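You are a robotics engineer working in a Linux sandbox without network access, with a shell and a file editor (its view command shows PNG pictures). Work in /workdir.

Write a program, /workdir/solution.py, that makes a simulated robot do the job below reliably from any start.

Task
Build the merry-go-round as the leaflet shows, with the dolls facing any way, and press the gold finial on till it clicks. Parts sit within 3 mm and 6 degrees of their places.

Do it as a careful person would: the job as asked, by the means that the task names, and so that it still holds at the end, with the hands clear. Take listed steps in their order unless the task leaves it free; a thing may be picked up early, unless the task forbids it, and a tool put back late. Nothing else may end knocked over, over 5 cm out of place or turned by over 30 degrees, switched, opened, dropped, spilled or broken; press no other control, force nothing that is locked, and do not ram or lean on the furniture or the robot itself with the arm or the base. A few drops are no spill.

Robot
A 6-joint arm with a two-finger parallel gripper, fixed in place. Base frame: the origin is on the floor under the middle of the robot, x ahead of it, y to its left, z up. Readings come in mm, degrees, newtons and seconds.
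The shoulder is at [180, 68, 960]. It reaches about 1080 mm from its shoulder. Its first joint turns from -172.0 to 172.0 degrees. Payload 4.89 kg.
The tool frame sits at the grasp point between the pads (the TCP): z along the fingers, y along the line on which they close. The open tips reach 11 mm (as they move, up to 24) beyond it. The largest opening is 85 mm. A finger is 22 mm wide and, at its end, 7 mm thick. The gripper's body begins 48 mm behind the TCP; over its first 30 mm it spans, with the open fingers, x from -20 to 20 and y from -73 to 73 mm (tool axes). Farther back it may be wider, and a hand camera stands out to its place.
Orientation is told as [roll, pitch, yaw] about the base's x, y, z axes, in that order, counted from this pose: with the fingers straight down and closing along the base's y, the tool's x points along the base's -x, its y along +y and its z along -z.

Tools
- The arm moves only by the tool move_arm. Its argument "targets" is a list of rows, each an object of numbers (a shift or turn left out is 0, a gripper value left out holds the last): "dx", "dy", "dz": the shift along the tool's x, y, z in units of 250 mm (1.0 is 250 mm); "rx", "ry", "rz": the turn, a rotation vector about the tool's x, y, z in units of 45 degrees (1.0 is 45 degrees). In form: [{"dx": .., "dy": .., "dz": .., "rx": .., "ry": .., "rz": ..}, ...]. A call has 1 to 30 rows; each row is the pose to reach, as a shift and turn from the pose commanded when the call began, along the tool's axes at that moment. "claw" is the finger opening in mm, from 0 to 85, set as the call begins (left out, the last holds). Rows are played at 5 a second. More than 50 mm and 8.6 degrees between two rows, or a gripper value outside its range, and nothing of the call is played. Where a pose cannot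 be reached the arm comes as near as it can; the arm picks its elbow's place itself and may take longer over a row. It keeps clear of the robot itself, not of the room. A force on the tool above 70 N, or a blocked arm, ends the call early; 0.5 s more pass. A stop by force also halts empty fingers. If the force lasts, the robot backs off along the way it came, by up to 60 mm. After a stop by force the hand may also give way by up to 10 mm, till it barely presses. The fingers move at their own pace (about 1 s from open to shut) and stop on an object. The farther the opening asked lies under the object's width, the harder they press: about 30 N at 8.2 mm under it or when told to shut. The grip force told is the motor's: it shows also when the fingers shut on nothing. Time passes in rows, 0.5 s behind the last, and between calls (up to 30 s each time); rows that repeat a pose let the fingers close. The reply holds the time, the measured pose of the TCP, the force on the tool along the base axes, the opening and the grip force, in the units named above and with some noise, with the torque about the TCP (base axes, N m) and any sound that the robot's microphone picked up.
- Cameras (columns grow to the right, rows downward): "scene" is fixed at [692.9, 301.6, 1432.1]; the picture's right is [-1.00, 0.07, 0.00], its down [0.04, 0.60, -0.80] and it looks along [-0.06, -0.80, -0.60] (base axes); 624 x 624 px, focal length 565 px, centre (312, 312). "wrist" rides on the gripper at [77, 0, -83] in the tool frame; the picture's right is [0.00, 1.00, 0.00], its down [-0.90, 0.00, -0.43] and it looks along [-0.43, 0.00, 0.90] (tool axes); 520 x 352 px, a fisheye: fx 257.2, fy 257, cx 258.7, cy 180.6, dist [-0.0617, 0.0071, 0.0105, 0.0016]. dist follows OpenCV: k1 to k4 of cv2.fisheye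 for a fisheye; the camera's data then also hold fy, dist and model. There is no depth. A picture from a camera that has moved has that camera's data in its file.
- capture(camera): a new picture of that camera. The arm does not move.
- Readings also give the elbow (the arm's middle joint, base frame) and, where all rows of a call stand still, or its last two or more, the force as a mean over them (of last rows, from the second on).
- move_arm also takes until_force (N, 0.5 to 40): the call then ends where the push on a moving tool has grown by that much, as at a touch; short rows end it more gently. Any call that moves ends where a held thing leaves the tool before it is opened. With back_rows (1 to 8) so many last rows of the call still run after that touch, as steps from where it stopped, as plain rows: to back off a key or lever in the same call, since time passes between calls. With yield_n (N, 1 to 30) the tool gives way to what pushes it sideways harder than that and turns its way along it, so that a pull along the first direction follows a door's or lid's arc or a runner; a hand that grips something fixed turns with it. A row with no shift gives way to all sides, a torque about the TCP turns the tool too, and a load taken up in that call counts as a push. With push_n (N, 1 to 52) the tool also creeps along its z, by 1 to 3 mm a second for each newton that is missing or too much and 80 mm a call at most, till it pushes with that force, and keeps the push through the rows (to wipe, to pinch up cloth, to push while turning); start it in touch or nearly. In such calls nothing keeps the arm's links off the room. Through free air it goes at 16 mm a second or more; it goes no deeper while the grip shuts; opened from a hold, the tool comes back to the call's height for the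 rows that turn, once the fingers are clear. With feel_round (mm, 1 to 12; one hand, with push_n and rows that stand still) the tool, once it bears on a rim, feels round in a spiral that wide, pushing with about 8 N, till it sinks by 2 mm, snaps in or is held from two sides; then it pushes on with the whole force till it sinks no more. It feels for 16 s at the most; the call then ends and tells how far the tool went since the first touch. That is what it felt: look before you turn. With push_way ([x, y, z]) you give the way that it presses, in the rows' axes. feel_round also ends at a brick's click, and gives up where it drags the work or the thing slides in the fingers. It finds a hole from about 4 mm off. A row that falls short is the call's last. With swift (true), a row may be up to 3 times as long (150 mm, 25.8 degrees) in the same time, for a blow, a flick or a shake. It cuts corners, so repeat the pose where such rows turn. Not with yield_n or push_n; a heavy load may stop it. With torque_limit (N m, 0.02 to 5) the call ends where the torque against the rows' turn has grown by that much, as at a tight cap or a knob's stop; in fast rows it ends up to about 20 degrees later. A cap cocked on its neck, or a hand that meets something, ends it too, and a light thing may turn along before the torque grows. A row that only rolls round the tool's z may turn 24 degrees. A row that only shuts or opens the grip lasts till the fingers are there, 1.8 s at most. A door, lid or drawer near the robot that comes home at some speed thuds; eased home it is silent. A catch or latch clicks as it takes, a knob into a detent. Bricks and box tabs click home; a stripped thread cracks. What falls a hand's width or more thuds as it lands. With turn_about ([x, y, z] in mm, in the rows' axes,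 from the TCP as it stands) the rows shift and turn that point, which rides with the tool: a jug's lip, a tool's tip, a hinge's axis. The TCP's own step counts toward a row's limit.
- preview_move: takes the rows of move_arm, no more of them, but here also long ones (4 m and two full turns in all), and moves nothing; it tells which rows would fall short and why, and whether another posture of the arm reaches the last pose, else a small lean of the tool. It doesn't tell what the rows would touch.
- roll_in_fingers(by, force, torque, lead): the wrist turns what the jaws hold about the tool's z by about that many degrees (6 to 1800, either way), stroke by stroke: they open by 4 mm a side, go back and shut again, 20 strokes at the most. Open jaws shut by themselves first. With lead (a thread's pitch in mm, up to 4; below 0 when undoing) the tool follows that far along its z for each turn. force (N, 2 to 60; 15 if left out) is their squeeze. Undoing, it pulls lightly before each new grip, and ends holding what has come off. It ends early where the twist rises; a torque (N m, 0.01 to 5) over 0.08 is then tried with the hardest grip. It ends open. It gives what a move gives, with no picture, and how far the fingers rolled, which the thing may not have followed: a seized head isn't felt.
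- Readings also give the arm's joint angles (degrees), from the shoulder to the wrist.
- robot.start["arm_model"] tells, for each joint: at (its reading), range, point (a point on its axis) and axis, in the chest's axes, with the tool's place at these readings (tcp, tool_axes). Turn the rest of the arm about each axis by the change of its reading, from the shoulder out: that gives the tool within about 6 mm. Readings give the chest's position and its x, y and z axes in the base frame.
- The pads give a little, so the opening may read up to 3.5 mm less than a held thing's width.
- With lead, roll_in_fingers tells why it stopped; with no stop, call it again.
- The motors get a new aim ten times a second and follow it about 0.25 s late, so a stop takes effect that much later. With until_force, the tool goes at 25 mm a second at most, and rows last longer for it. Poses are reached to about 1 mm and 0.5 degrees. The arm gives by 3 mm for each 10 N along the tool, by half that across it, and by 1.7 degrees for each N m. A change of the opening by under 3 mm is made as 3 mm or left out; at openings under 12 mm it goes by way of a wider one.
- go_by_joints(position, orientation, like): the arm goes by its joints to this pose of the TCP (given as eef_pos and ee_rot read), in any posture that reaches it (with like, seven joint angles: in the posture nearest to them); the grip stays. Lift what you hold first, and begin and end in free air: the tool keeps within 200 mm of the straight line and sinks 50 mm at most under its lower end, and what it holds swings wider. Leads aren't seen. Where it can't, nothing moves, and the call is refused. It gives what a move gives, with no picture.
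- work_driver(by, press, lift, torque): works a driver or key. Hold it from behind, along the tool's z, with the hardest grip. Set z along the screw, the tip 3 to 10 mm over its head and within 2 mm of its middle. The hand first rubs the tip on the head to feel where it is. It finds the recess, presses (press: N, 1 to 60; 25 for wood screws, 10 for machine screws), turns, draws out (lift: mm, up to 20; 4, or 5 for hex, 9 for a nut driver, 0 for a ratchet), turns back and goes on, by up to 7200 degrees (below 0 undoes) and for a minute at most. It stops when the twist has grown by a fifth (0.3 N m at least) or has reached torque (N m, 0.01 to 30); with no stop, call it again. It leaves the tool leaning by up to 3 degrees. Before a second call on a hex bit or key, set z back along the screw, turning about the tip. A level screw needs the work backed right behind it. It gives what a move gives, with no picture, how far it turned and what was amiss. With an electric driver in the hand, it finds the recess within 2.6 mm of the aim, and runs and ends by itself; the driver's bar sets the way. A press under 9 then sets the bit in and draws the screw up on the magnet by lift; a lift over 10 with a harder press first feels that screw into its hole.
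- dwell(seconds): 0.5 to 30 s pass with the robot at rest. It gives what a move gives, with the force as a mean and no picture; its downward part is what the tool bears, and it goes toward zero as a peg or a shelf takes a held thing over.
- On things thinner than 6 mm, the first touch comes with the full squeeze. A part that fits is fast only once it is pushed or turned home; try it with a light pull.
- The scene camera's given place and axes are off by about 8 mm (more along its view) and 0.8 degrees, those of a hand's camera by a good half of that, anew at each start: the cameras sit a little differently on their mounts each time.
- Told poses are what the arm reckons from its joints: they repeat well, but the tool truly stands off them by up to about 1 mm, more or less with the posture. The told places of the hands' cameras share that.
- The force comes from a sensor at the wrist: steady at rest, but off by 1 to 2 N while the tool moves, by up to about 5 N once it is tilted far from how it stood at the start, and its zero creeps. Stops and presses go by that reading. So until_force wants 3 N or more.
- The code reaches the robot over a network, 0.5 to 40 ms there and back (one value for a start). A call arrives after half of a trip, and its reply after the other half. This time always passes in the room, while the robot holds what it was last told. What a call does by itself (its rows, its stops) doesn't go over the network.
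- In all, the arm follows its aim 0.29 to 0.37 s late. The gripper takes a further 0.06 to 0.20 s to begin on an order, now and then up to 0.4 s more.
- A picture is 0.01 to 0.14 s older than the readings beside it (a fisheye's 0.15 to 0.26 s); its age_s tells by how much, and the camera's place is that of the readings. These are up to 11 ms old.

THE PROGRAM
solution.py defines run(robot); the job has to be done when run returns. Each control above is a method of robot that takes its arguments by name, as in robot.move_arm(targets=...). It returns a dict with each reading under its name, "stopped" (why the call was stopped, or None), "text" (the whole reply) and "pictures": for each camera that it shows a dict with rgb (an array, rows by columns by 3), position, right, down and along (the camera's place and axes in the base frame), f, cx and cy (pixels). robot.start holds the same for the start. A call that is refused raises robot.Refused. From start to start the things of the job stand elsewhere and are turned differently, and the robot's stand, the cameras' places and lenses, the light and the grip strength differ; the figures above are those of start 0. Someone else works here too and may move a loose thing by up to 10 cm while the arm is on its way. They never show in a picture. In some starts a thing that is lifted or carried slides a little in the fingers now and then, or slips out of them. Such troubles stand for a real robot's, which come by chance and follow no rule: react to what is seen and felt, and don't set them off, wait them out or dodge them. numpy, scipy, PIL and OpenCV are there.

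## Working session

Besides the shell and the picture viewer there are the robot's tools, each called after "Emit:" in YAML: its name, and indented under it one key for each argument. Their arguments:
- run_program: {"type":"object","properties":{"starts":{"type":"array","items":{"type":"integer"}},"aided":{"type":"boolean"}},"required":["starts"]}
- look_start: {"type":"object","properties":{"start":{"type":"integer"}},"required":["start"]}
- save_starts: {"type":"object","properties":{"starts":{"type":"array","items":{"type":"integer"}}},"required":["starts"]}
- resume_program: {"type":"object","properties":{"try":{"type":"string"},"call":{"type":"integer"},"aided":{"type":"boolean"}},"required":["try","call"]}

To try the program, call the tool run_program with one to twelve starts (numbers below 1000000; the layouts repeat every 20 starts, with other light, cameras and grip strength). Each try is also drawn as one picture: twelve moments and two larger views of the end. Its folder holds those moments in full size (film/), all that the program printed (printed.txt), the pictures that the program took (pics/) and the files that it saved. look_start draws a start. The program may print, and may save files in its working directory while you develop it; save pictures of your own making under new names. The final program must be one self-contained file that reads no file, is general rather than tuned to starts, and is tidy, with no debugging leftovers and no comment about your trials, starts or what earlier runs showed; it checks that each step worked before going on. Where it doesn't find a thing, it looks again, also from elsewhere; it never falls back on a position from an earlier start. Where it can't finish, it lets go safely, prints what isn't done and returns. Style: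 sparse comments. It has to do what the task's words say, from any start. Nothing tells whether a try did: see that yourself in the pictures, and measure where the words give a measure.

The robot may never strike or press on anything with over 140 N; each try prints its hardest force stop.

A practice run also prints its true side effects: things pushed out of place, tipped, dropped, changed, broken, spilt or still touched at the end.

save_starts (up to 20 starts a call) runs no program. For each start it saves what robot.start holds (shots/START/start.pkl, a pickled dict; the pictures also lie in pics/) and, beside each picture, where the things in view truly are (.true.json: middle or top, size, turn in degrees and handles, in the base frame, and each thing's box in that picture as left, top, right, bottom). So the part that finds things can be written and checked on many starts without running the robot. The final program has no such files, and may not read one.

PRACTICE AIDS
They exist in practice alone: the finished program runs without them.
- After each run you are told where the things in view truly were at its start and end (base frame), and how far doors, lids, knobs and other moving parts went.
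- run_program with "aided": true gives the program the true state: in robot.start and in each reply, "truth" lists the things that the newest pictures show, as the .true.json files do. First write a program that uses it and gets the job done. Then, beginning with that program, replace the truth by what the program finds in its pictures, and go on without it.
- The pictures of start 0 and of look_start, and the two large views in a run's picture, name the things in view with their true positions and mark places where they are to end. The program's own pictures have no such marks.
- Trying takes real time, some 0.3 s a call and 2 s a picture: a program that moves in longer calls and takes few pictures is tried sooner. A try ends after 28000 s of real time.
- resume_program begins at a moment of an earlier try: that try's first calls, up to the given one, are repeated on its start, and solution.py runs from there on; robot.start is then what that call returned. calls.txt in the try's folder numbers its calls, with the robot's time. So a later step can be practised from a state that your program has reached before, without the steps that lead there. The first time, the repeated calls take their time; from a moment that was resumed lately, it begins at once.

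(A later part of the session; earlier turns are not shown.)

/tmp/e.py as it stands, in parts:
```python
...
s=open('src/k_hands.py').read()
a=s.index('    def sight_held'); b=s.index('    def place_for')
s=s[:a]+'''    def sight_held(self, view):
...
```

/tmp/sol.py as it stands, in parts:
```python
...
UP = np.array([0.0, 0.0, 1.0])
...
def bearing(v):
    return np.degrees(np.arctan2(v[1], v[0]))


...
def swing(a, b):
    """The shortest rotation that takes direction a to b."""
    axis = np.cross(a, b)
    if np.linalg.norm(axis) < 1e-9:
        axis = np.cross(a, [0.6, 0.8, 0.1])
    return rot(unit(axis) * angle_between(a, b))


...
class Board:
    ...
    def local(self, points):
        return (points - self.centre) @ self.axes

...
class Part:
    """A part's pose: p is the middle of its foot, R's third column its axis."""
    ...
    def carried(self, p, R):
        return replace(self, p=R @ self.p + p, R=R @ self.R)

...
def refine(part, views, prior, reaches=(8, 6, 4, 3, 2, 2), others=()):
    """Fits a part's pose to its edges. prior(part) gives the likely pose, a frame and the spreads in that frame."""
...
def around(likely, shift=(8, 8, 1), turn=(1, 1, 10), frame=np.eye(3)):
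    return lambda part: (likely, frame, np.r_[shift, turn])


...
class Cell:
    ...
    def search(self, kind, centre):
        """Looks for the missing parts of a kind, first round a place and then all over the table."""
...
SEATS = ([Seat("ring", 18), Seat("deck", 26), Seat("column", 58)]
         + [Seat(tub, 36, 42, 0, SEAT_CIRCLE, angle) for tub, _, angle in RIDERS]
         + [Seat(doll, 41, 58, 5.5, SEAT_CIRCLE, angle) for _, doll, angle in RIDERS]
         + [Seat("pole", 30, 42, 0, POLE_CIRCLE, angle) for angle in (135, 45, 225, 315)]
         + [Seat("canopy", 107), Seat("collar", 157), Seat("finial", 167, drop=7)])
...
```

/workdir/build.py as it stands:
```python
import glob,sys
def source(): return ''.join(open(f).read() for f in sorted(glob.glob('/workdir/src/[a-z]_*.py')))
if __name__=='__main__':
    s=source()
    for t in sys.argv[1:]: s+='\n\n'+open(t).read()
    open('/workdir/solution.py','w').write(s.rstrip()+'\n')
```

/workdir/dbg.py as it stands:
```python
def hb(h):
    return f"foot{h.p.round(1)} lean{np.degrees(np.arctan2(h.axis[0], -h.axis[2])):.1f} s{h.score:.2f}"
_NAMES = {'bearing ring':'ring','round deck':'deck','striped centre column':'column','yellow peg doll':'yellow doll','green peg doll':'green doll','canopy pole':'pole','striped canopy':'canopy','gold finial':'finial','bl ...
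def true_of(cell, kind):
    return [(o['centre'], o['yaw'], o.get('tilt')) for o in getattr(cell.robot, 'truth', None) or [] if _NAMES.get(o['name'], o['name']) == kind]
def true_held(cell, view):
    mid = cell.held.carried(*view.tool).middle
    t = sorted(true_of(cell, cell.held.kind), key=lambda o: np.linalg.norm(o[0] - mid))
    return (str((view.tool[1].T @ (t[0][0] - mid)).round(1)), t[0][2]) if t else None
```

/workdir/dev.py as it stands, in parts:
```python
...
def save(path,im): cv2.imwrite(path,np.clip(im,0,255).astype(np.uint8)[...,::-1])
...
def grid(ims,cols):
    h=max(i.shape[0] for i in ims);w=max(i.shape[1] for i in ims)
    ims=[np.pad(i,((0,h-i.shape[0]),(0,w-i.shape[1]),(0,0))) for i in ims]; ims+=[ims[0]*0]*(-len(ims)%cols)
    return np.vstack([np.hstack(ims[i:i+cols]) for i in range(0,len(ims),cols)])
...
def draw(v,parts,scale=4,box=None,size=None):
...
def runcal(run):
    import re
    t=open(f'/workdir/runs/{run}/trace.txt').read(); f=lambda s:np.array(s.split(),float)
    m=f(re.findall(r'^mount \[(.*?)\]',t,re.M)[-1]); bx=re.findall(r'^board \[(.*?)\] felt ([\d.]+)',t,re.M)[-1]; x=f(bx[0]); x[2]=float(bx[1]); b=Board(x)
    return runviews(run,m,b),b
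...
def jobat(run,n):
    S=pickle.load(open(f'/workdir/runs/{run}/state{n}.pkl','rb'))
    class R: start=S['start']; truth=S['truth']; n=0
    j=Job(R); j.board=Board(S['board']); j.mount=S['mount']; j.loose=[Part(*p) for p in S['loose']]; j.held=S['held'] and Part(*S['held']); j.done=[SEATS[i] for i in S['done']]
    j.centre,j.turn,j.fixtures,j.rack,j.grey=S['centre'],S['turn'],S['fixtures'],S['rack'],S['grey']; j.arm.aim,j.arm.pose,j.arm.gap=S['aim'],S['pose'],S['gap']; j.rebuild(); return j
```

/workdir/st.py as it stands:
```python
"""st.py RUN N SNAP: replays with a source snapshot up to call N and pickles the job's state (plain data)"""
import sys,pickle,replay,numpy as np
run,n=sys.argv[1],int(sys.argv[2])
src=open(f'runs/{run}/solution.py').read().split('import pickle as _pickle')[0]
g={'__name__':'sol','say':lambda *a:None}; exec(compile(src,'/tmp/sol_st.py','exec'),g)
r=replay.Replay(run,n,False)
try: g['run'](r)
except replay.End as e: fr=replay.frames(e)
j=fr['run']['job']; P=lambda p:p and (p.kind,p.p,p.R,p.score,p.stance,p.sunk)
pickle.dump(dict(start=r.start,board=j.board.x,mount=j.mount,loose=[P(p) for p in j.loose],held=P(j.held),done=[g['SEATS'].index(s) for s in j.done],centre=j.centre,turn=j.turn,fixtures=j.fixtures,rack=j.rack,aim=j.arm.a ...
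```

View /workdir/v/a.png

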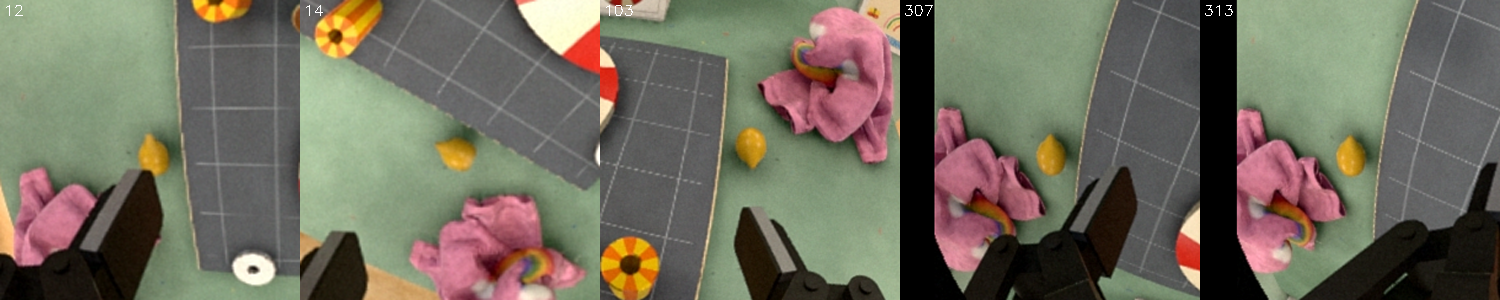

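```bash
cd /workdir && sed -n 761,768p runs/015_start33/trace.txt | cut -c1-150; ./py st.py 015_start33 534 ; cat > /tmp/a.py <<'E'
from dev import *
j=jobat('015_start33',534)
p=[q for q in j.loose if q.kind=='pole'][0]; print(p.p, j.board.local(p.middle), bearing(p.axis)-j.board.yaw)
vs,b=runcal('015_start33')
ns=[n for n in vs if 526<n<=534]; print(ns)
seat=[s for s in SEATS if s.kind=='pole' and s.angle==225][0]
home=j.home(seat); V=[vs[n] for n in ns[-3:]]
fit = refine(home, V, around(home, (2, 2, 2), (1.5, 1.5, 8)), (6, 4, 3, 2), j.built)
save('v/a.png',grid([draw(v,[p,fit],scale=1.25,box=(0,0,520,352)) for v in V]+[draw(v,[fit],size=440) for v in V],3))
E
./py /tmp/a.py
```

```text
  #528 t838.2 n6 {'claw': 85} [579.3, -507.9, 976.4] [0.0, -0.4, -179.7] F [1.1, 1.2, 0.5] g 85.2 0.1  MF[1.18, 0.95, 0.74]  
  #529 capture
  #530 t840.7 n9 {'claw': 85} [424.4, -508.4, 950.2] [-0.1, 49.7, -179.9] F [1.3, 1.6, 0.7] g 85.2 0.0  MF[1.22, 1.72, 0.82]  
  #531 capture
  #532 t847.5 n30 {'claw': 85} [511.3, -576.9, 960.8] [2.2, -13.3, 38.9] F [1.0, 1.5, 0.9] g 85.2 0.2    
  #533 t849.9 n9 {'claw': 85} [531.5, -592.4, 963.0] [0.4, -12.4, 90.0] F [0.3, 1.0, 1.0] g 85.2 0.1  MF[0.25, 0.84, 1.14]  
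  #534 capture
toy deck [ 530.61 -508.66  773.49] turn -134.85 s 0.76 moved 0.16 | true [([531.0, -509.0, 790.0], 45.0, 0)]
column: it has slid in the fingers
pole: it has slid in the fingers
[ 492.75 -712.94  748.83] [128.61 162.62   0.41] 179.96938964525896
[527, 529, 531, 534]
```

View /workdir/v/a.png

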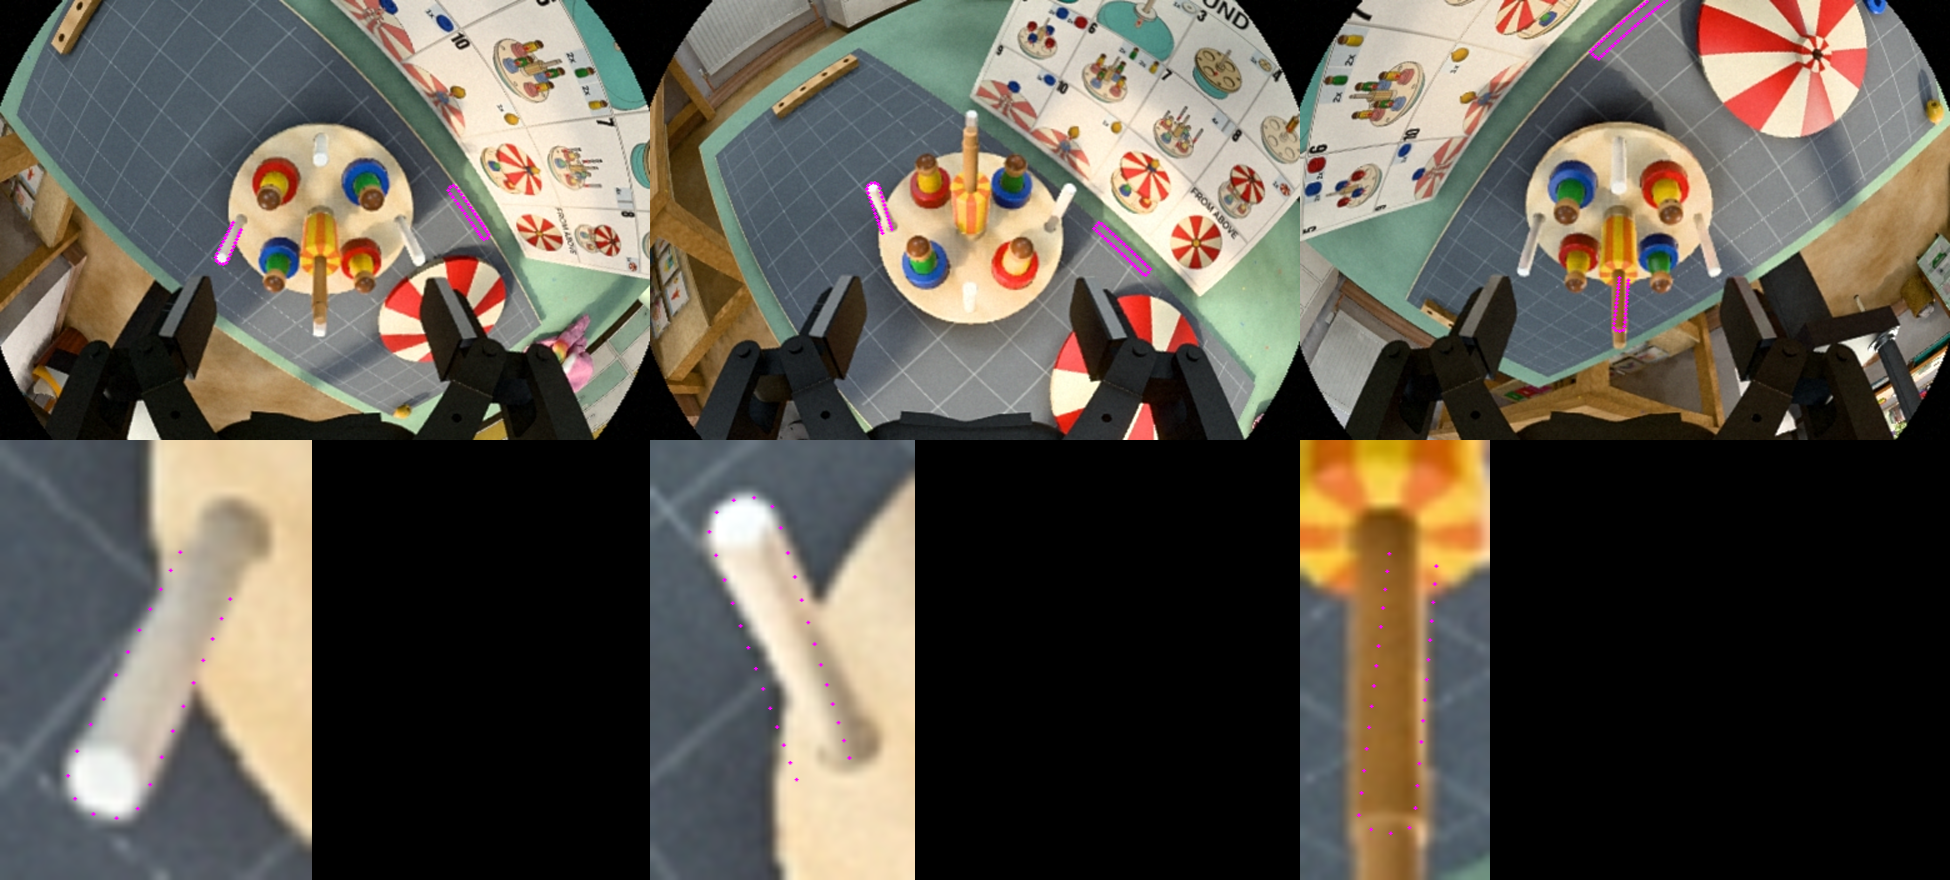

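```bash
cd /workdir && cat > t_lean.py <<'E'
import re,glob,sys,collections,numpy as np
D=collections.defaultdict(list)
for f in sorted(sum([glob.glob(f'runs/{r}_start*/trace.txt') for r in sys.argv[1:]],[])):
    kind=None
    for l in open(f):
        if l.startswith('pick'): m=re.match(r'pick (.*?) (upright|lying|leaning)',l); kind=(m[1].split()[-1],m[2]); first=True
        if l.startswith('held'):
            lean=float(re.search(r'lean(-?[\d.]+)',l)[1]); s=float(re.search(r'firm .*? s([\d.]+) (-?[\d.]+)',l)[2]); b=float(re.search(r'best .*? s([\d.]+) (-?[\d.]+)',l)[2])
            t=re.search(r"true \('\[(.*?)\]', (\d+)",l)
            D[kind,int(round(lean/5)*5)].append((s,b>s,np.linalg.norm(np.array(t[1].split(),float)) if t else np.nan,f[5:16]))
for k in sorted(D):
    v=D[k]; print(k,len(v),'med %.2f min %.2f'%(np.median([x[0] for x in v]),min(x[0] for x in v)),'slid',[(x[3][9:],round(x[2],1)) for x in v if x[1]],'big',[(x[3][9:],round(x[2],1)) for x in v if not x[1] and x[2]>2.6])
E
./py t_lean.py 015
```

```text
(('canopy', 'upright'), 0) 21 med 0.80 min 0.62 slid [] big []
(('collar', 'leaning'), 0) 4 med 0.55 min 0.49 slid [] big []
(('collar', 'upright'), 0) 16 med 0.64 min 0.51 slid [] big []
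(('column', 'lying'), 60) 2 med 0.77 min 0.76 slid [] big []
(('column', 'upright'), -40) 2 med 0.62 min 0.54 slid [] big []
(('column', 'upright'), 50) 8 med 0.73 min 0.02 slid [('33', np.float64(2.6))] big []
(('column', 'upright'), 60) 14 med 0.72 min 0.60 slid [] big []
(('deck', 'upright'), -40) 2 med 0.27 min 0.26 slid [] big []
(('deck', 'upright'), 45) 1 med 0.74 min 0.74 slid [] big []
(('deck', 'upright'), 50) 22 med 0.71 min 0.38 slid [('30', np.float64(2.4))] big []
(('doll', 'upright'), 0) 83 med 0.70 min 0.34 slid [] big []
(('doll', 'upright'), 15) 6 med 0.73 min 0.69 slid [] big []
(('finial', 'lying'), 70) 21 med 0.59 min 0.39 slid [('46', nan)] big []
(('pole', 'lying'), 60) 2 med 0.40 min 0.13 slid [('46', np.float64(3.0))] big [('46', np.float64(3.5))]
(('pole', 'lying'), 90) 1 med 0.69 min 0.69 slid [] big []
(('pole', 'upright'), -30) 6 med 0.69 min 0.66 slid [] big [('27', np.float64(2.6))]
(('pole', 'upright'), -15) 32 med 0.66 min 0.35 slid [] big [('35', np.float64(3.4)), ('35', np.float64(2.7))]
(('pole', 'upright'), 15) 62 med 0.33 min 0.00 slid [('30', np.float64(7.7)), ('31', np.float64(8.3)), ('38', np.float64(5.4)), ('41', np.float64(7.8)), ('46', np.float64(7.9)), ('46', np.float64(8.1))] big [('33', np.float64(8.1))]
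(('ring', 'upright'), -40) 12 med 0.55 min 0.13 slid [] big []
(('ring', 'upright'), 55) 16 med 0.66 min 0.49 slid [('27', np.float64(1.8))] big [('30', np.float64(3.0))]
(('tub', 'leaning'), 0) 6 med 0.66 min 0.52 slid [] big []
(('tub', 'leaning'), 30) 2 med 0.54 min 0.44 slid [('17', np.float64(7.2))] big []
(('tub', 'upright'), 0) 87 med 0.72 min 0.20 slid [('25', np.float64(3.1))] big []
```

```bash
cd /workdir && cat > /tmp/a.py <<'E'
from dev import *
import re
ims=[]
for s in (30,31,38,41,46,33,25,35):
    run=f'015_start{s}'; vs,b=runcal(run); n=0; k=0
    for l in open(f'runs/{run}/trace.txt'):
        if l.startswith('  #'): n=int(l.split()[0][1:])
        if l.startswith('pick'): kind=l.split()[1]
        if l.startswith('held') and kind=='pole':
            m=re.match(r'held foot\[(.*?)\] lean(-?[\d.]+)',l); f=np.array(m[1].split(),float); lean=float(m[2]); sc=float(re.search(r'firm .*? s([\d.]+) (-?[\d.]+)',l)[2])
            if (abs(lean-15)<3 and sc<0.3 and k<1) or (s in(25,35) and lean<0 and k<1):
                v=vs[n]; ax=np.array([np.sin(np.radians(lean)),0,-np.cos(np.radians(lean))]); p=Part('pole',f,swing(UP,ax)).carried(*v.tool); k+=1
                im=draw(v,[p],scale=2,box=(170,90,350,352)); cv2.putText(im,f'{s}#{n} {sc}',(3,15),0,.5,(255,255,0)); ims.append(im)
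save('v/a.png',grid(ims,4))
E
./py /tmp/a.py
```

```text
(no output)
```

View /workdir/v/a.png

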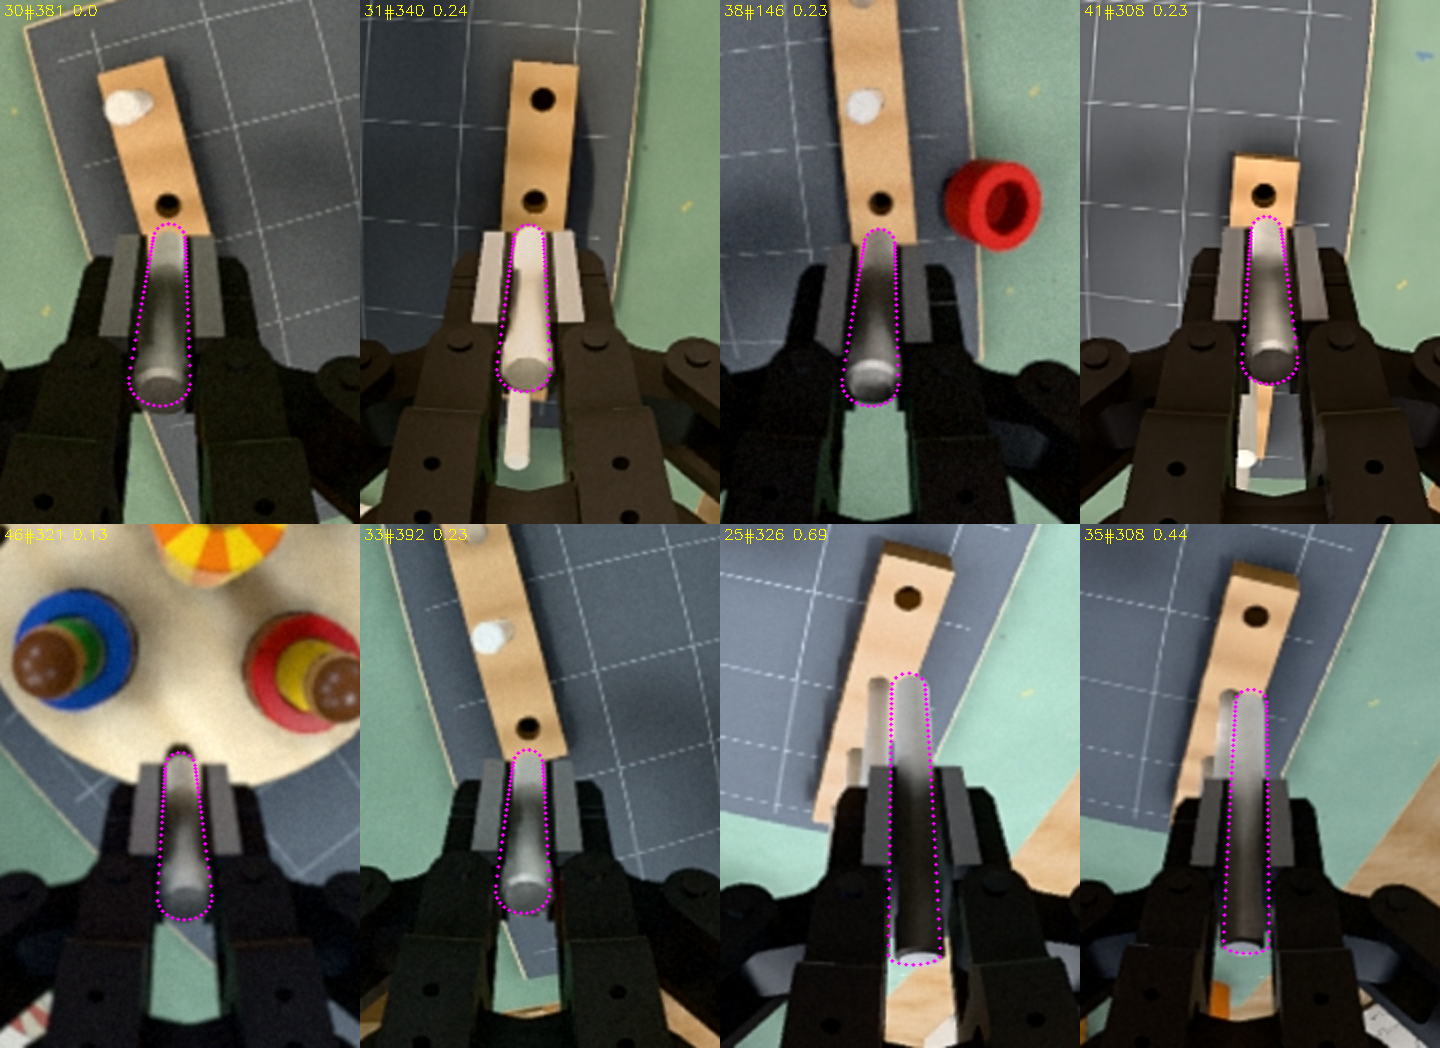

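```bash
cd /workdir && grep -h -B1 '^SLID' runs/015_start*/trace.txt | grep held | cut -c1-200; grep -A45 "kind='finial'" runs/015_start17/trace.txt | cut -c1-190 | head -60
```

```text
held foot[-14.9  -0.   31. ] lean30.2 s0.82 | firm foot[-14.3   0.2  32. ] lean27.4 s0.56 0.44 | best foot[-20.6   0.1  36. ] lean34.6 s0.77 0.56 | true ('[ 6.   0.6 -4. ]', 4)
held foot[-1.1  0.  31.8] lean-0.1 s0.82 | firm foot[-3.8  0.8 31.3] lean-0.3 s0.67 0.2 | best foot[-4.8  0.6 30.6] lean8.9 s0.55 0.34 | true ('[ 1.8  0.8 -2.4]', 0)
held foot[-12.8   0.   22.6] lean54.0 s0.81 | firm foot[-14.    0.2  21.2] lean54.0 s0.70 0.49 | best foot[-16.8   0.2  25.4] lean53.4 s0.74 0.55 | true ('[ 0.5  1.1 -1.3]', 1)
held foot[-10.1  -0.   23.1] lean54.0 s0.85 | firm foot[-9.  -0.  24.5] lean54.0 s0.69 0.5 | best foot[-8.9  0.  24.4] lean49.8 s0.70 0.5 | true ('[-0.3 -1.2  2.7]', 2)
held foot[-23.  -0.  36.] lean49.6 s0.86 | firm foot[-22.   -0.1  36.8] lean48.9 s0.45 0.38 | best foot[-24.2   0.   40.1] lean44.0 s0.78 0.52 | true ('[ 1.8 -1.  -1.2]', 5)
held foot[-13.5  -0.   59.7] lean15.2 s0.67 | firm foot[-15.5  -0.   59. ] lean15.6 s0.20 0.0 | best foot[-19.7  -0.1  65.4] lean19.4 s0.42 0.22 | true ('[ 1.8 -0.8 -7.4]', 0)
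held foot[-15.1   0.   59.7] lean14.9 s0.72 | firm foot[-15.7   0.1  59.5] lean15.0 s0.14 0.13 | best foot[-19.9   0.1  66.2] lean19.2 s0.41 0.15 | true ('[ 1.7  0.6 -8.1]', 0)
held foot[-25.8   0.   24.6] lean52.3 s0.81 | firm foot[-27.2  -0.1  23. ] lean52.0 s0.34 0.02 | best foot[-26.3   0.3  27.7] lean47.3 s0.82 0.62 | true ('[ 0.8  0.2 -2.5]', 0)
held foot[-14.2  -0.   59.1] lean15.4 s0.68 | firm foot[-15.3   0.1  58.7] lean15.2 s0.30 0.2 | best foot[-19.4   0.1  65.5] lean19.5 s0.41 0.2 | true ('[ 1.8 -0.6 -7.9]', 0)
held foot[-14.7   0.   59.8] lean15.0 s0.66 | firm foot[-14.8   0.1  59.8] lean15.1 s0.23 0.23 | best foot[-17.4   0.1  64.3] lean17.0 s0.47 0.25 | true ('[ 2.4 -0.7 -4.8]', 0)
held foot[-15.2  -0.   59. ] lean15.1 s0.67 | firm foot[-16.    0.   58.7] lean15.3 s0.25 0.22 | best foot[-20.2   0.1  65.4] lean19.5 s0.46 0.23 | true ('[ 1.6 -0.2 -7.6]', 0)
held foot[-14.2  -0.   59.3] lean15.0 s0.72 | firm foot[-14.7   0.   59.1] lean15.1 s0.14 0.13 | best foot[-19.   -0.   65.9] lean19.1 s0.41 0.17 | true ('[ 1.3  0.4 -7.8]', 0)
held foot[-13.7  -0.   59.6] lean14.7 s0.65 | firm foot[-14.8  -0.   59.3] lean14.9 s0.20 0.14 | best foot[-19.2   0.1  65.9] lean19.0 s0.38 0.19 | true ('[ 1.5 -0.1 -8. ]', 0)
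held foot[-44.7   0.   50. ] lean57.8 s0.83 | firm foot[-44.7   0.1  48.6] lean61.7 s0.48 0.13 | best foot[-46.    0.2  50.4] lean62.1 s0.69 0.47 | true ('[ 2.   0.2 -2.2]', 90)
held foot[-12.7  -0.   18.1] lean71.8 s0.81 | firm foot[-12.8   0.1  16.8] lean76.6 s0.62 0.39 | best foot[-13.2   0.1  17. ] lean77.6 s0.62 0.41 | true None
===== Seat(kind='finial', foot=167, entry=178.0, drop=7, radius=0.0, angle=0.0) 461
  #462 t762.1 n12 {'claw': 85} [263.8, -637.4, 847.4] [-0.2, -19.9, -83.7] F [0.4, 0.7, 0.6] g 85.2 0.1  MF[-0.28, 0.49, 0.61]  
  #463 capture
   stock finial [ 266.02 -655.88  762.84] -> [ 265.7  -653.51  760.33] 0.81
pick finial lying [ 265.7  -653.51  760.33] s 0.81 cost 5.46 foot[-12.9  -0.   17.6] lean72.0 s0.81
  #464 t763.6 n4 {'claw': np.float64(44.4)} [264.3, -638.5, 848.5] [-0.2, -8.1, -85.0] F [0.1, 0.4, 0.1] g 45.0 0.2  MF[0.16, 0.66, 0.0]  
  #465 t767.4 n16 {'until_force': 8} [264.3, -638.1, 775.4] [-0.2, -8.2, -85.0] F [-0.1, 0.2, 0.4] g 45.0 0.1    
  #466 t768.8 n1 {'claw': 17.4} [264.3, -638.0, 775.3] [-0.2, -8.2, -85.0] F [-0.2, 0.1, 0.7] g 26.0 23.3  MF[-0.16, 0.25, 0.58]  
  #467 t769.6 n1  [264.3, -638.0, 775.4] [-0.2, -8.2, -85.0] F [-0.2, 0.2, 0.6] g 26.0 23.2  MF[-0.15, 0.23, 0.6]  
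  #468 t771.8 n8  [264.0, -637.7, 847.5] [-0.2, -8.2, -85.0] F [0.2, 0.3, 0.0] g 26.0 23.3    
  #469 capture
held foot[-14.5   0.   17.7] lean72.2 s0.81 | firm foot[-14.7   0.6  17. ] lean74.3 s0.74 0.69 | best foot[-14.7   0.6  17. ] lean74.3 s0.74 0.69 | true None
  #470 t772.9 n1  [264.2, -637.6, 865.9] [-0.2, -8.2, -85.0] F [0.0, 0.1, -0.5] g 26.0 23.6    
  #471 t776.5 n15  [626.7, -551.6, 958.9] [-0.4, 74.3, -135.8] F [2.6, -1.9, 0.5] g 26.0 24.5  MF[3.1, -1.68, 0.98]  
  #472 capture
held foot[-14.5   0.   17.7] lean72.2 s0.81 | firm foot[-14.7   0.5  17. ] lean75.1 s0.66 0.57 | best foot[-14.7   0.5  17. ] lean75.1 s0.66 0.57 | true None
toy canopy [ 634.92 -543.46  855.04] turn -135.4 s 0.37 moved 1.27 | true [([637.0, -545.0, 790.0], -45.0, 0)]
  #473 t778.5 n3  [627.4, -551.8, 953.0] [0.6, 74.9, -134.7] F [3.2, -1.7, 0.9] g 26.0 23.7    
  #474 t779.5 n2  [627.5, -552.0, 951.8] [1.8, 75.6, -133.7] F [3.1, -1.7, 0.9] g 26.0 23.4    
  #475 t780.4 n2  [627.5, -551.8, 949.9] [0.7, 74.9, -134.8] F [2.8, -1.9, 0.8] g 26.0 24.3    
  lined [  0.18  -0.08 183.04] [ 0.11 -0.2   0.  ]
  #476 t782.3 n17 {'until_force': 4} [627.5, -551.9, 944.8] [0.7, 74.9, -134.7] F [3.5, -2.2, 1.2] g 26.0 23.8 stopped in row 7: TOUCH   
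  sunk [  0.17  -0.16 177.94] misses 0
  #477 t783.5 n3  [626.6, -551.5, 953.9] [0.7, 74.9, -134.7] F [3.0, -1.7, 0.0] g 26.0 23.5    
  #478 t784.5 n2  [628.0, -551.3, 952.2] [-0.1, 75.4, -135.5] F [2.9, -1.9, 0.8] g 26.0 23.6    
  #479 t785.4 n2  [626.5, -551.6, 951.2] [2.5, 75.1, -133.0] F [2.9, -2.0, 0.4] g 26.0 23.9    
  #480 t786.4 n2  [627.7, -552.3, 949.3] [0.7, 74.9, -134.8] F [3.0, -1.9, 0.9] g 26.0 24.0    
  #481 t787.4 n2  [626.5, -551.8, 949.1] [0.0, 75.4, -135.4] F [2.8, -1.8, 1.0] g 26.0 24.2    
  lined [ -0.76   0.09 182.35] [-0.37  0.03  0.  ]
  #482 t789.0 n16 {'until_force': 4} [627.1, -551.7, 945.5] [0.0, 75.4, -135.4] F [3.5, -2.2, 1.2] g 26.0 24.0 stopped in row 5: TOUCH   
  sunk [ -0.16   0.19 178.75] misses 1
  #483 t790.2 n3  [627.9, -551.4, 954.4] [0.6, 74.9, -134.8] F [3.1, -1.6, 0.4] g 26.0 24.2    
  #484 t791.1 n2  [628.0, -551.6, 953.2] [2.4, 75.1, -133.0] F [2.9, -1.8, 0.6] g 26.0 23.7    
  lined [  0.81   0.09 186.39] [0.27 0.25 0.  ]
  #485 t793.4 n19 {'until_force': 4} [628.0, -551.7, 944.9] [2.4, 75.1, -133.1] F [3.0, -2.3, 1.3] g 26.0 23.5 stopped in row 9: TOUCH   
  sunk [  0.82  -0.02 178.09] misses 2
  #486 t794.6 n3  [626.6, -551.9, 953.7] [0.5, 75.0, -134.9] F [3.1, -2.2, 0.3] g 26.0 23.3    
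  #487 t795.6 n2  [626.6, -552.0, 952.8] [0.4, 75.0, -134.9] F [3.1, -1.7, 0.4] g 26.0 23.4    
  #488 t796.6 n2  [626.6, -551.7, 950.7] [1.5, 75.6, -133.9] F [3.2, -2.1, 0.7] g 26.0 24.4    
  #489 t797.6 n2  [626.8, -551.9, 949.9] [0.4, 75.0, -135.0] F [3.1, -1.7, 0.6] g 26.0 23.9    
  #490 t798.5 n2  [625.7, -551.4, 949.0] [0.5, 75.0, -134.9] F [3.2, -2.2, 1.0] g 26.0 23.4    
  lined [ -1.62   0.37 182.16] [ 0.   -0.17  0.  ]
  #491 t800.1 n16 {'until_force': 4} [626.5, -551.5, 945.8] [0.9, 75.1, -134.6] F [4.1, -2.1, 0.7] g 26.0 23.6 stopped in row 5: TOUCH   
  sunk [ -0.76   0.26 178.98] misses 3
  #492 t801.3 n3  [627.8, -551.0, 954.7] [0.9, 75.1, -134.6] F [3.1, -1.6, 0.3] g 26.0 23.7    
  #493 t802.3 n2  [626.6, -550.8, 953.9] [0.8, 75.1, -134.6] F [3.3, -1.8, 0.6] g 26.0 23.8    
--
===== Seat(kind='finial', foot=167, entry=178.0, drop=7, radius=0.0, angle=0.0) 595
  #596 t938.9 n20 {'claw': 85} [520.4, -428.3, 901.2] [-0.1, -22.7, -61.4] F [0.7, 0.6, 0.6] g 84.9 0.0    
  #597 t940.2 n4  [520.9, -428.4, 847.3] [0.0, -22.6, -61.6] F [0.4, 0.7, 0.8] g 84.9 0.1  MF[0.29, 0.53, 0.56]  
  #598 capture
   stock finial [ 529.45 -445.    762.54] -> [ 529.53 -443.72  760.73] 0.82
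pick finial lying [ 529.53 -443.72  760.73] s 0.82 cost 5.21 foot[-12.9   0.   17.6] lean72.0 s0.82
  #599 t941.8 n4 {'claw': np.float64(44.4)} [522.2, -430.8, 847.9] [-0.1, -9.6, -59.4] F [-0.1, 0.4, 0.2] g 45.0 0.1  MF[-0.02, 0.54, -0.08]  
  #600 t945.6 n16 {'until_force': 8} [521.5, -430.8, 776.2] [-0.1, -9.6, -59.4] F [-0.1, 0.4, 0.7] g 45.0 0.1    
  #601 t947.6 n1 {'claw': 17.4} [521.5, -430.8, 776.2] [-0.1, -9.6, -59.4] F [0.1, 0.4, 0.7] g 26.0 31.4  MF[-0.02, 0.38, 0.68]  
  #602 t948.4 n1  [521.5, -430.8, 776.2] [-0.1, -9.6, -59.4] F [0.0, 0.4, 0.7] g 26.0 31.5  MF[0.01, 0.38, 0.69]  
  #603 t950.5 n8  [521.3, -430.1, 848.2] [-0.1, -9.6, -59.4] F [0.0, 0.7, -0.2] g 26.0 31.8    
  #604 capture
held foot[-13.2   0.   18.2] lean71.9 s0.82 | firm foot[-13.3   0.6  17.5] lean74.1 s0.69 0.64 | best foot[-13.3   0.6  17.5] lean74.1 s0.69 0.64 | true None
```

```bash
cd /workdir && awk '/kind=.canopy/{f=1} f' runs/015_start17/trace.txt | grep -v '^  #' | cut -c1-170 | grep -v lined | awk '!/sunk/{print} /sunk/{printf "%s%s%s%s%s|", $2,$3" ",$4" ",$5,""}' ; echo; for s in 25 27 31 35 39 40 41 46; do awk '/kind=.finial/{f=1} f' runs/015_start$s/trace.txt | grep -E '^held|^toy|sunk' | cut -c1-150 | tail -n +2 | head -8; echo; done
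```

```text
===== Seat(kind='canopy', foot=107, entry=178.0, drop=0.0, radius=0.0, angle=0.0) 411
   stock canopy [ 491.46 -710.9   747.59] -> [ 491.74 -711.03  748.02] 0.91
pick canopy upright [ 491.74 -711.03  748.02] s 0.91 cost 4.77 foot[-2.   0.  61.6] lean-0.0 s0.91
held foot[-3.3  0.  62.1] lean0.3 s0.91 | firm foot[-3.2  0.8 62.3] lean0.3 s0.74 0.74 | best foot[-3.2  0.8 62.3] lean0.3 s0.74 0.74 | true ('[-1.1 -0.4  0.1]', 0)
held foot[-3.3  0.  62.1] lean0.3 s0.91 | firm foot[-3.2  0.8 62.3] lean0.4 s0.70 0.7 | best foot[-3.2  0.8 62.3] lean0.4 s0.70 0.7 | true ('[-1.3 -0.8 -0.2]', 0)
[-0.23 0.41 106.96]|toy canopy [ 636.46 -542.94  854.98] turn -135.4 s 0.86 moved 0.65 | true [([637.0, -545.0, 790.0], -45.0, 0)]
sits canopy 0.0 s 0.86 off [ 0.14 -0.13 -0.2 ] tilt 0.22 turn 0.5
===== Seat(kind='collar', foot=157, entry=178.0, drop=0.0, radius=0.0, angle=0.0) 438
   stock collar [ 252.7  -740.88  747.99] -> [ 252.88 -740.66  748.06] 0.61
   stock finial [ 266.41 -655.25  761.79] -> [ 266.02 -655.88  762.84] 0.69
pick collar upright [ 252.88 -740.66  748.06] s 0.61 cost 5.34 foot[-2.   0.  24.5] lean-0.0 s0.61
held foot[-2.3  0.  24.1] lean-0.2 s0.61 | firm foot[-2.3  0.5 24. ] lean-0.3 s0.59 0.58 | best foot[-2.3  0.5 24. ] lean-0.3 s0.59 0.58 | true None
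held foot[-2.3  0.  24.1] lean-0.2 s0.61 | firm foot[-2.3  0.4 24. ] lean-0.3 s0.67 0.67 | best foot[-2.3  0.4 24. ] lean-0.3 s0.67 0.67 | true None
toy canopy [ 636.23 -542.81  854.88] turn -135.4 s 0.85 moved 0.26 | true [([637.0, -545.0, 790.0], -45.0, 0)]
[-0.07 0.22 156.27]|toy canopy [ 636.13 -543.07  854.95] turn -135.4 s 0.77 moved 0.27 | true [([637.0, -545.0, 790.0], -45.0, 0)]
sits collar 0.0 s 0.62 off [ 0.16 -0.19  0.44] tilt 0.29 turn 
===== Seat(kind='finial', foot=167, entry=178.0, drop=7, radius=0.0, angle=0.0) 461
   stock finial [ 266.02 -655.88  762.84] -> [ 265.7  -653.51  760.33] 0.81
pick finial lying [ 265.7  -653.51  760.33] s 0.81 cost 5.46 foot[-12.9  -0.   17.6] lean72.0 s0.81
held foot[-14.5   0.   17.7] lean72.2 s0.81 | firm foot[-14.7   0.6  17. ] lean74.3 s0.74 0.69 | best foot[-14.7   0.6  17. ] lean74.3 s0.74 0.69 | true None
held foot[-14.5   0.   17.7] lean72.2 s0.81 | firm foot[-14.7   0.5  17. ] lean75.1 s0.66 0.57 | best foot[-14.7   0.5  17. ] lean75.1 s0.66 0.57 | true None
toy canopy [ 634.92 -543.46  855.04] turn -135.4 s 0.37 moved 1.27 | true [([637.0, -545.0, 790.0], -45.0, 0)]
[0.17 -0.16 177.94]|[-0.16 0.19 178.75]|[0.82 -0.02 178.09]|[-0.76 0.26 178.98]|[0.4 -0.55 177.26]|[-0.27 -0.74 178.38]|[0.14 0.36 178.08]|[0.7 -0.64 177.16]|[0.71 0.14 177.76]|[-1.29 -0.62 179.58]|[-0.13 1.52 179.33]|[0.31 -1.91 179.08]|[-0.47 0.46 178.48]|[0.71 -0.62 177.08]|[1.73 -0.03 177.98]|[-1.79 0.08 179.88]|[1.23 1.47 178.88]|[-0.13 -0.28 178.23]|[-1.19 1.28 179.48]|[0.31 -1.12 177.88]|TROUBLE finial it does not go home
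toy canopy [ 636.15 -543.19  854.34] turn -135.4 s 0.58 moved 0.12 | true [([637.0, -545.0, 790.0], -45.0, 0)]
sits canopy 0.0 s 0.58 off [ 0.11  0.02 -0.85] tilt 0.17 turn 0.5
sits collar 0.0 s 0.7 off [-0.15  0.19 -1.54] tilt 0.89 turn 
   stock finial [ 528.57 -442.63  761.33] -> [ 529.45 -445.    762.54] 0.77
===== Seat(kind='finial', foot=167, entry=178.0, drop=7, radius=0.0, angle=0.0) 595
   stock finial [ 529.45 -445.    762.54] -> [ 529.53 -443.72  760.73] 0.82
pick finial lying [ 529.53 -443.72  760.73] s 0.82 cost 5.21 foot[-12.9   0.   17.6] lean72.0 s0.82
held foot[-13.2   0.   18.2] lean71.9 s0.82 | firm foot[-13.3   0.6  17.5] lean74.1 s0.69 0.64 | best foot[-13.3   0.6  17.5] lean74.1 s0.69 0.64 | true None
held foot[-13.2   0.   18.2] lean71.9 s0.82 | firm foot[-12.9   0.5  18.1] lean72.9 s0.62 0.6 | best foot[-12.9   0.5  18.1] lean72.9 s0.62 0.6 | true None
toy canopy [ 636.15 -543.19  855.04] turn -135.4 s 0.0 moved 0.0 | true [([637.0, -545.0, 790.0], -45.0, 0)]
[0.26 -0.68 173.29]|toy canopy [ 635.09 -543.27  855.03] turn -135.4 s 0.72 moved 1.07 | true [([637.0, -545.0, 790.0], -45.0, 0)]
sits finial 0.0 s 0.71 off [ 0.65 -0.49  0.66] tilt 0.52 turn 

held foot[-13.1   0.   17.7] lean71.9 s0.81 | firm foot[-12.8   0.8  17.2] lean74.5 s0.63 0.54 | best foot[-12.8   0.8  17.2] lean74.5 s0.63 0.54 | tr
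toy canopy [ 600.37 -581.14  855.23] turn -134.3 s 0.0 moved 1.44 | true [([602.0, -580.0, 790.0], -134.0, 0)]
  sunk [ -0.25  -0.18 172.8 ] misses 0
toy canopy [ 600.26 -580.64  855.24] turn -134.3 s 0.74 moved 1.06 | true [([602.0, -580.0, 790.0], -134.0, 0)]

held foot[-13.4  -0.   17.3] lean71.9 s0.46 | firm foot[-12.8   0.6  17.8] lean70.4 s0.60 0.57 | best foot[-12.8   0.6  17.8] lean70.4 s0.60 0.57 | tr
toy canopy [ 672.03 -439.12  855.24] turn -135.1 s 0.38 moved 1.71 | true [([672.0, -438.0, 790.0], -135.0, 0)]
  sunk [ -0.11  -0.12 169.34] misses 0
toy canopy [ 672.28 -439.09  855.24] turn -135.1 s 0.56 moved 1.64 | true [([672.0, -438.0, 790.0], -135.0, 0)]

held foot[-12.4   0.   17. ] lean72.0 s0.78 | firm foot[-12.4   0.7  16.4] lean73.7 s0.61 0.58 | best foot[-12.4   0.7  16.4] lean73.7 s0.61 0.58 | tr
toy canopy [ 529.76 -439.81  855.13] turn -133.93 s 0.38 moved 0.53 | true [([531.0, -439.0, 790.0], 136.0, 0)]
  sunk [  0.21   0.32 173.78] misses 0
toy canopy [ 529.47 -440.07  855.13] turn -133.93 s 0.67 moved 0.92 | true [([531.0, -439.0, 790.0], 136.0, 0)]

held foot[-15.4  -0.   24.3] lean72.0 s0.75 | firm foot[-15.2  -0.7  23.6] lean74.3 s0.62 0.56 | best foot[-15.2  -0.7  23.6] lean74.3 s0.62 0.56 | tr
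toy canopy [ 528.54 -440.92  855.12] turn -135.09 s 0.38 moved 1.26 | true [([531.0, -438.0, 790.0], 45.0, 0)]
  sunk [ -0.08  -0.54 179.89] misses 0
  sunk [  0.51   0.47 178.19] misses 1
  sunk [  0.74   0.7  177.41] misses 2
  sunk [ -1.61   0.52 179.25] misses 3
  sunk [  0.66   0.84 169.64] misses 4
toy canopy [ 528.41 -439.64  855.1 ] turn -135.09 s 0.73 moved 0.09 | true [([531.0, -438.0, 790.0], 45.0, 0)]

held foot[-14.    0.   17.3] lean72.0 s0.74 | firm foot[-13.8   0.7  16.7] lean74.1 s0.67 0.61 | best foot[-13.8   0.7  16.7] lean74.1 s0.67 0.61 | tr
toy canopy [ 531.05 -438.29  855.04] turn -134.56 s 0.0 moved 0.0 | true [([531.0, -439.0, 790.0], -135.0, 0)]
  sunk [  0.29  -0.12 168.89] misses 0
toy canopy [ 530.86 -438.45  855.01] turn -134.56 s 0.74 moved 0.25 | true [([531.0, -439.0, 790.0], -135.0, 0)]

held foot[-13.2  -0.   17.9] lean71.9 s0.80 | firm foot[-13.1   0.1  18.2] lean71.3 s0.59 0.59 | best foot[-13.1   0.1  18.2] lean71.3 s0.59 0.59 | tr
toy canopy [ 669.99 -510.31  854.36] turn -136.03 s 0.61 moved 1.33 | true [([672.0, -509.0, 790.0], -136.0, 0)]
  sunk [  0.29   0.53 179.16] misses 0
  sunk [  0.12  -0.75 180.27] misses 1
  sunk [  0.95   0.74 178.6 ] misses 2
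  sunk [ -0.13  -0.47 179.9 ] misses 3
  sunk [  1.12   0.85 172.17] misses 4
toy canopy [ 670.36 -509.94  854.37] turn -136.03 s 0.74 moved 0.53 | true [([672.0, -509.0, 790.0], -136.0, 0)]

held foot[-13.4  -0.   16.8] lean71.7 s0.81 | firm foot[-12.8   0.2  16.8] lean73.0 s0.68 0.61 | best foot[-12.8   0.2  16.8] lean73.0 s0.68 0.61 | tr
toy canopy [ 530.48 -509.71  854.74] turn -134.0 s 0.0 moved 0.0 | true [([530.0, -509.0, 790.0], -134.0, 0)]
  sunk [  0.52   0.33 178.57] misses 0
  sunk [  0.36   0.43 173.65] misses 1
toy canopy [ 531.21 -509.89  854.68] turn -134.0 s 0.76 moved 0.75 | true [([530.0, -509.0, 790.0], -134.0, 0)]

held foot[-12.5  -0.   17.5] lean72.2 s0.79 | firm foot[-12.7   0.1  16.7] lean74.5 s0.64 0.58 | best foot[-12.7   0.1  16.7] lean74.5 s0.64 0.58 | tr
held foot[-12.5  -0.   17.5] lean72.2 s0.79 | firm foot[-12.4   0.2  16.8] lean73.6 s0.67 0.64 | best foot[-12.4   0.2  16.8] lean73.6 s0.67 0.64 | tr
toy canopy [ 565.64 -473.35  854.54] turn -134.38 s 0.0 moved 0.0 | true [([566.0, -474.0, 790.0], -134.0, 0)]
  sunk [  0.01   0.51 177.55] misses 0
  sunk [  0.15   0.35 177.44] misses 1
  sunk [  0.53   0.77 176.96] misses 2
  sunk [ -0.9    0.15 178.47] misses 3
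  sunk [ -0.28   0.51 172.43] misses 4
```

```bash
cd /workdir && cat > /tmp/a.py <<'E'
from dev import *
import re
ims=[]
for s in (17,25,35,40):
    run=f'015_start{s}'; vs,b=runcal(run); n=0; k=0
    for l in open(f'runs/{run}/trace.txt'):
        if l.startswith('  #'): n=int(l.split()[0][1:])
        if l.startswith('pick'): kind=l.split()[1]; k=0
        if l.startswith('held') and kind=='finial':
            k+=1
            if k==2 or (s==17 and n<500):
                m=re.search(r'best foot\[(.*?)\] lean(-?[\d.]+)',l); f=np.array(m[1].split(),float); lean=float(m[2])
                v=vs[n]; ax=np.array([np.sin(np.radians(lean)),0,-np.cos(np.radians(lean))]); p=Part('finial',f,swing(UP,ax)).carried(*v.tool)
                im=draw(v,[p],scale=4,box=(200,150,320,290)); cv2.putText(im,f'{s}#{n} {lean}',(3,15),0,.5,(255,255,0)); ims.append(im)
save('v/a.png',grid(ims,3))
E
./py /tmp/a.py; grep -E '^  #5[0-9][0-9] .*until' runs/015_start17/trace.txt | cut -c1-150 | head -8;  grep -E '^  #6[0-9][0-9] .*until' runs/015_start17/trace.txt | cut -c1-190
```

```text
  #503 t813.6 n16 {'until_force': 4} [627.0, -552.5, 945.2] [0.8, 75.1, -134.7] F [3.3, -1.5, 0.9] g 26.0 24.3 stopped in row 5: TOUCH   
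  #509 t820.3 n16 {'until_force': 4} [627.4, -551.4, 944.9] [0.9, 75.1, -134.6] F [3.7, -2.4, 1.2] g 26.0 23.7 stopped in row 5: TOUCH   
  #515 t827.2 n16 {'until_force': 4} [628.0, -552.4, 944.0] [0.8, 75.0, -134.6] F [3.0, -2.6, 0.7] g 26.0 23.6 stopped in row 7: TOUCH   
  #521 t833.9 n15 {'until_force': 4} [628.0, -551.6, 944.6] [0.8, 75.0, -134.7] F [2.8, -2.3, 1.0] g 26.0 23.6 stopped in row 5: TOUCH   
  #527 t840.4 n16 {'until_force': 4} [626.0, -552.4, 946.4] [0.7, 75.1, -134.7] F [3.2, -1.8, 1.1] g 26.0 23.1 stopped in row 4: TOUCH   
  #533 t847.4 n18 {'until_force': 4} [627.0, -550.2, 946.1] [2.5, 75.3, -133.0] F [3.2, -1.7, 1.4] g 26.0 23.9 stopped in row 7: TOUCH   
  #539 t854.1 n17 {'until_force': 4} [627.6, -553.7, 945.9] [0.6, 75.1, -134.8] F [3.4, -1.6, 1.0] g 26.0 23.5 stopped in row 6: TOUCH   
  #545 t861.1 n17 {'until_force': 4} [626.8, -551.3, 945.3] [0.8, 75.1, -134.7] F [3.2, -2.4, 1.5] g 26.0 24.0 stopped in row 7: TOUCH   
  #600 t945.6 n16 {'until_force': 8} [521.5, -430.8, 776.2] [-0.1, -9.6, -59.4] F [-0.1, 0.4, 0.7] g 45.0 0.1    
  #613 t965.7 n15 {'until_force': 4} [623.3, -543.0, 938.8] [1.4, 73.2, 176.3] F [2.3, -0.6, 0.8] g 26.0 31.2 stopped in row 9: TOUCH   
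  #614 t967.1 n4 {'until_force': 25} [623.2, -543.0, 938.6] [2.1, 73.5, 177.0] F [2.8, -0.7, 7.9] g 26.0 31.4    
  #615 t968.5 n4 {'until_force': 25} [622.8, -542.7, 936.9] [2.3, 73.7, 177.2] F [3.0, -0.7, 10.2] g 26.0 31.5    
  #616 t969.9 n4 {'until_force': 25} [622.4, -543.1, 934.0] [2.3, 73.7, 177.2] F [3.6, -0.8, 10.9] g 26.0 31.7   ['heard: snap'] 
```

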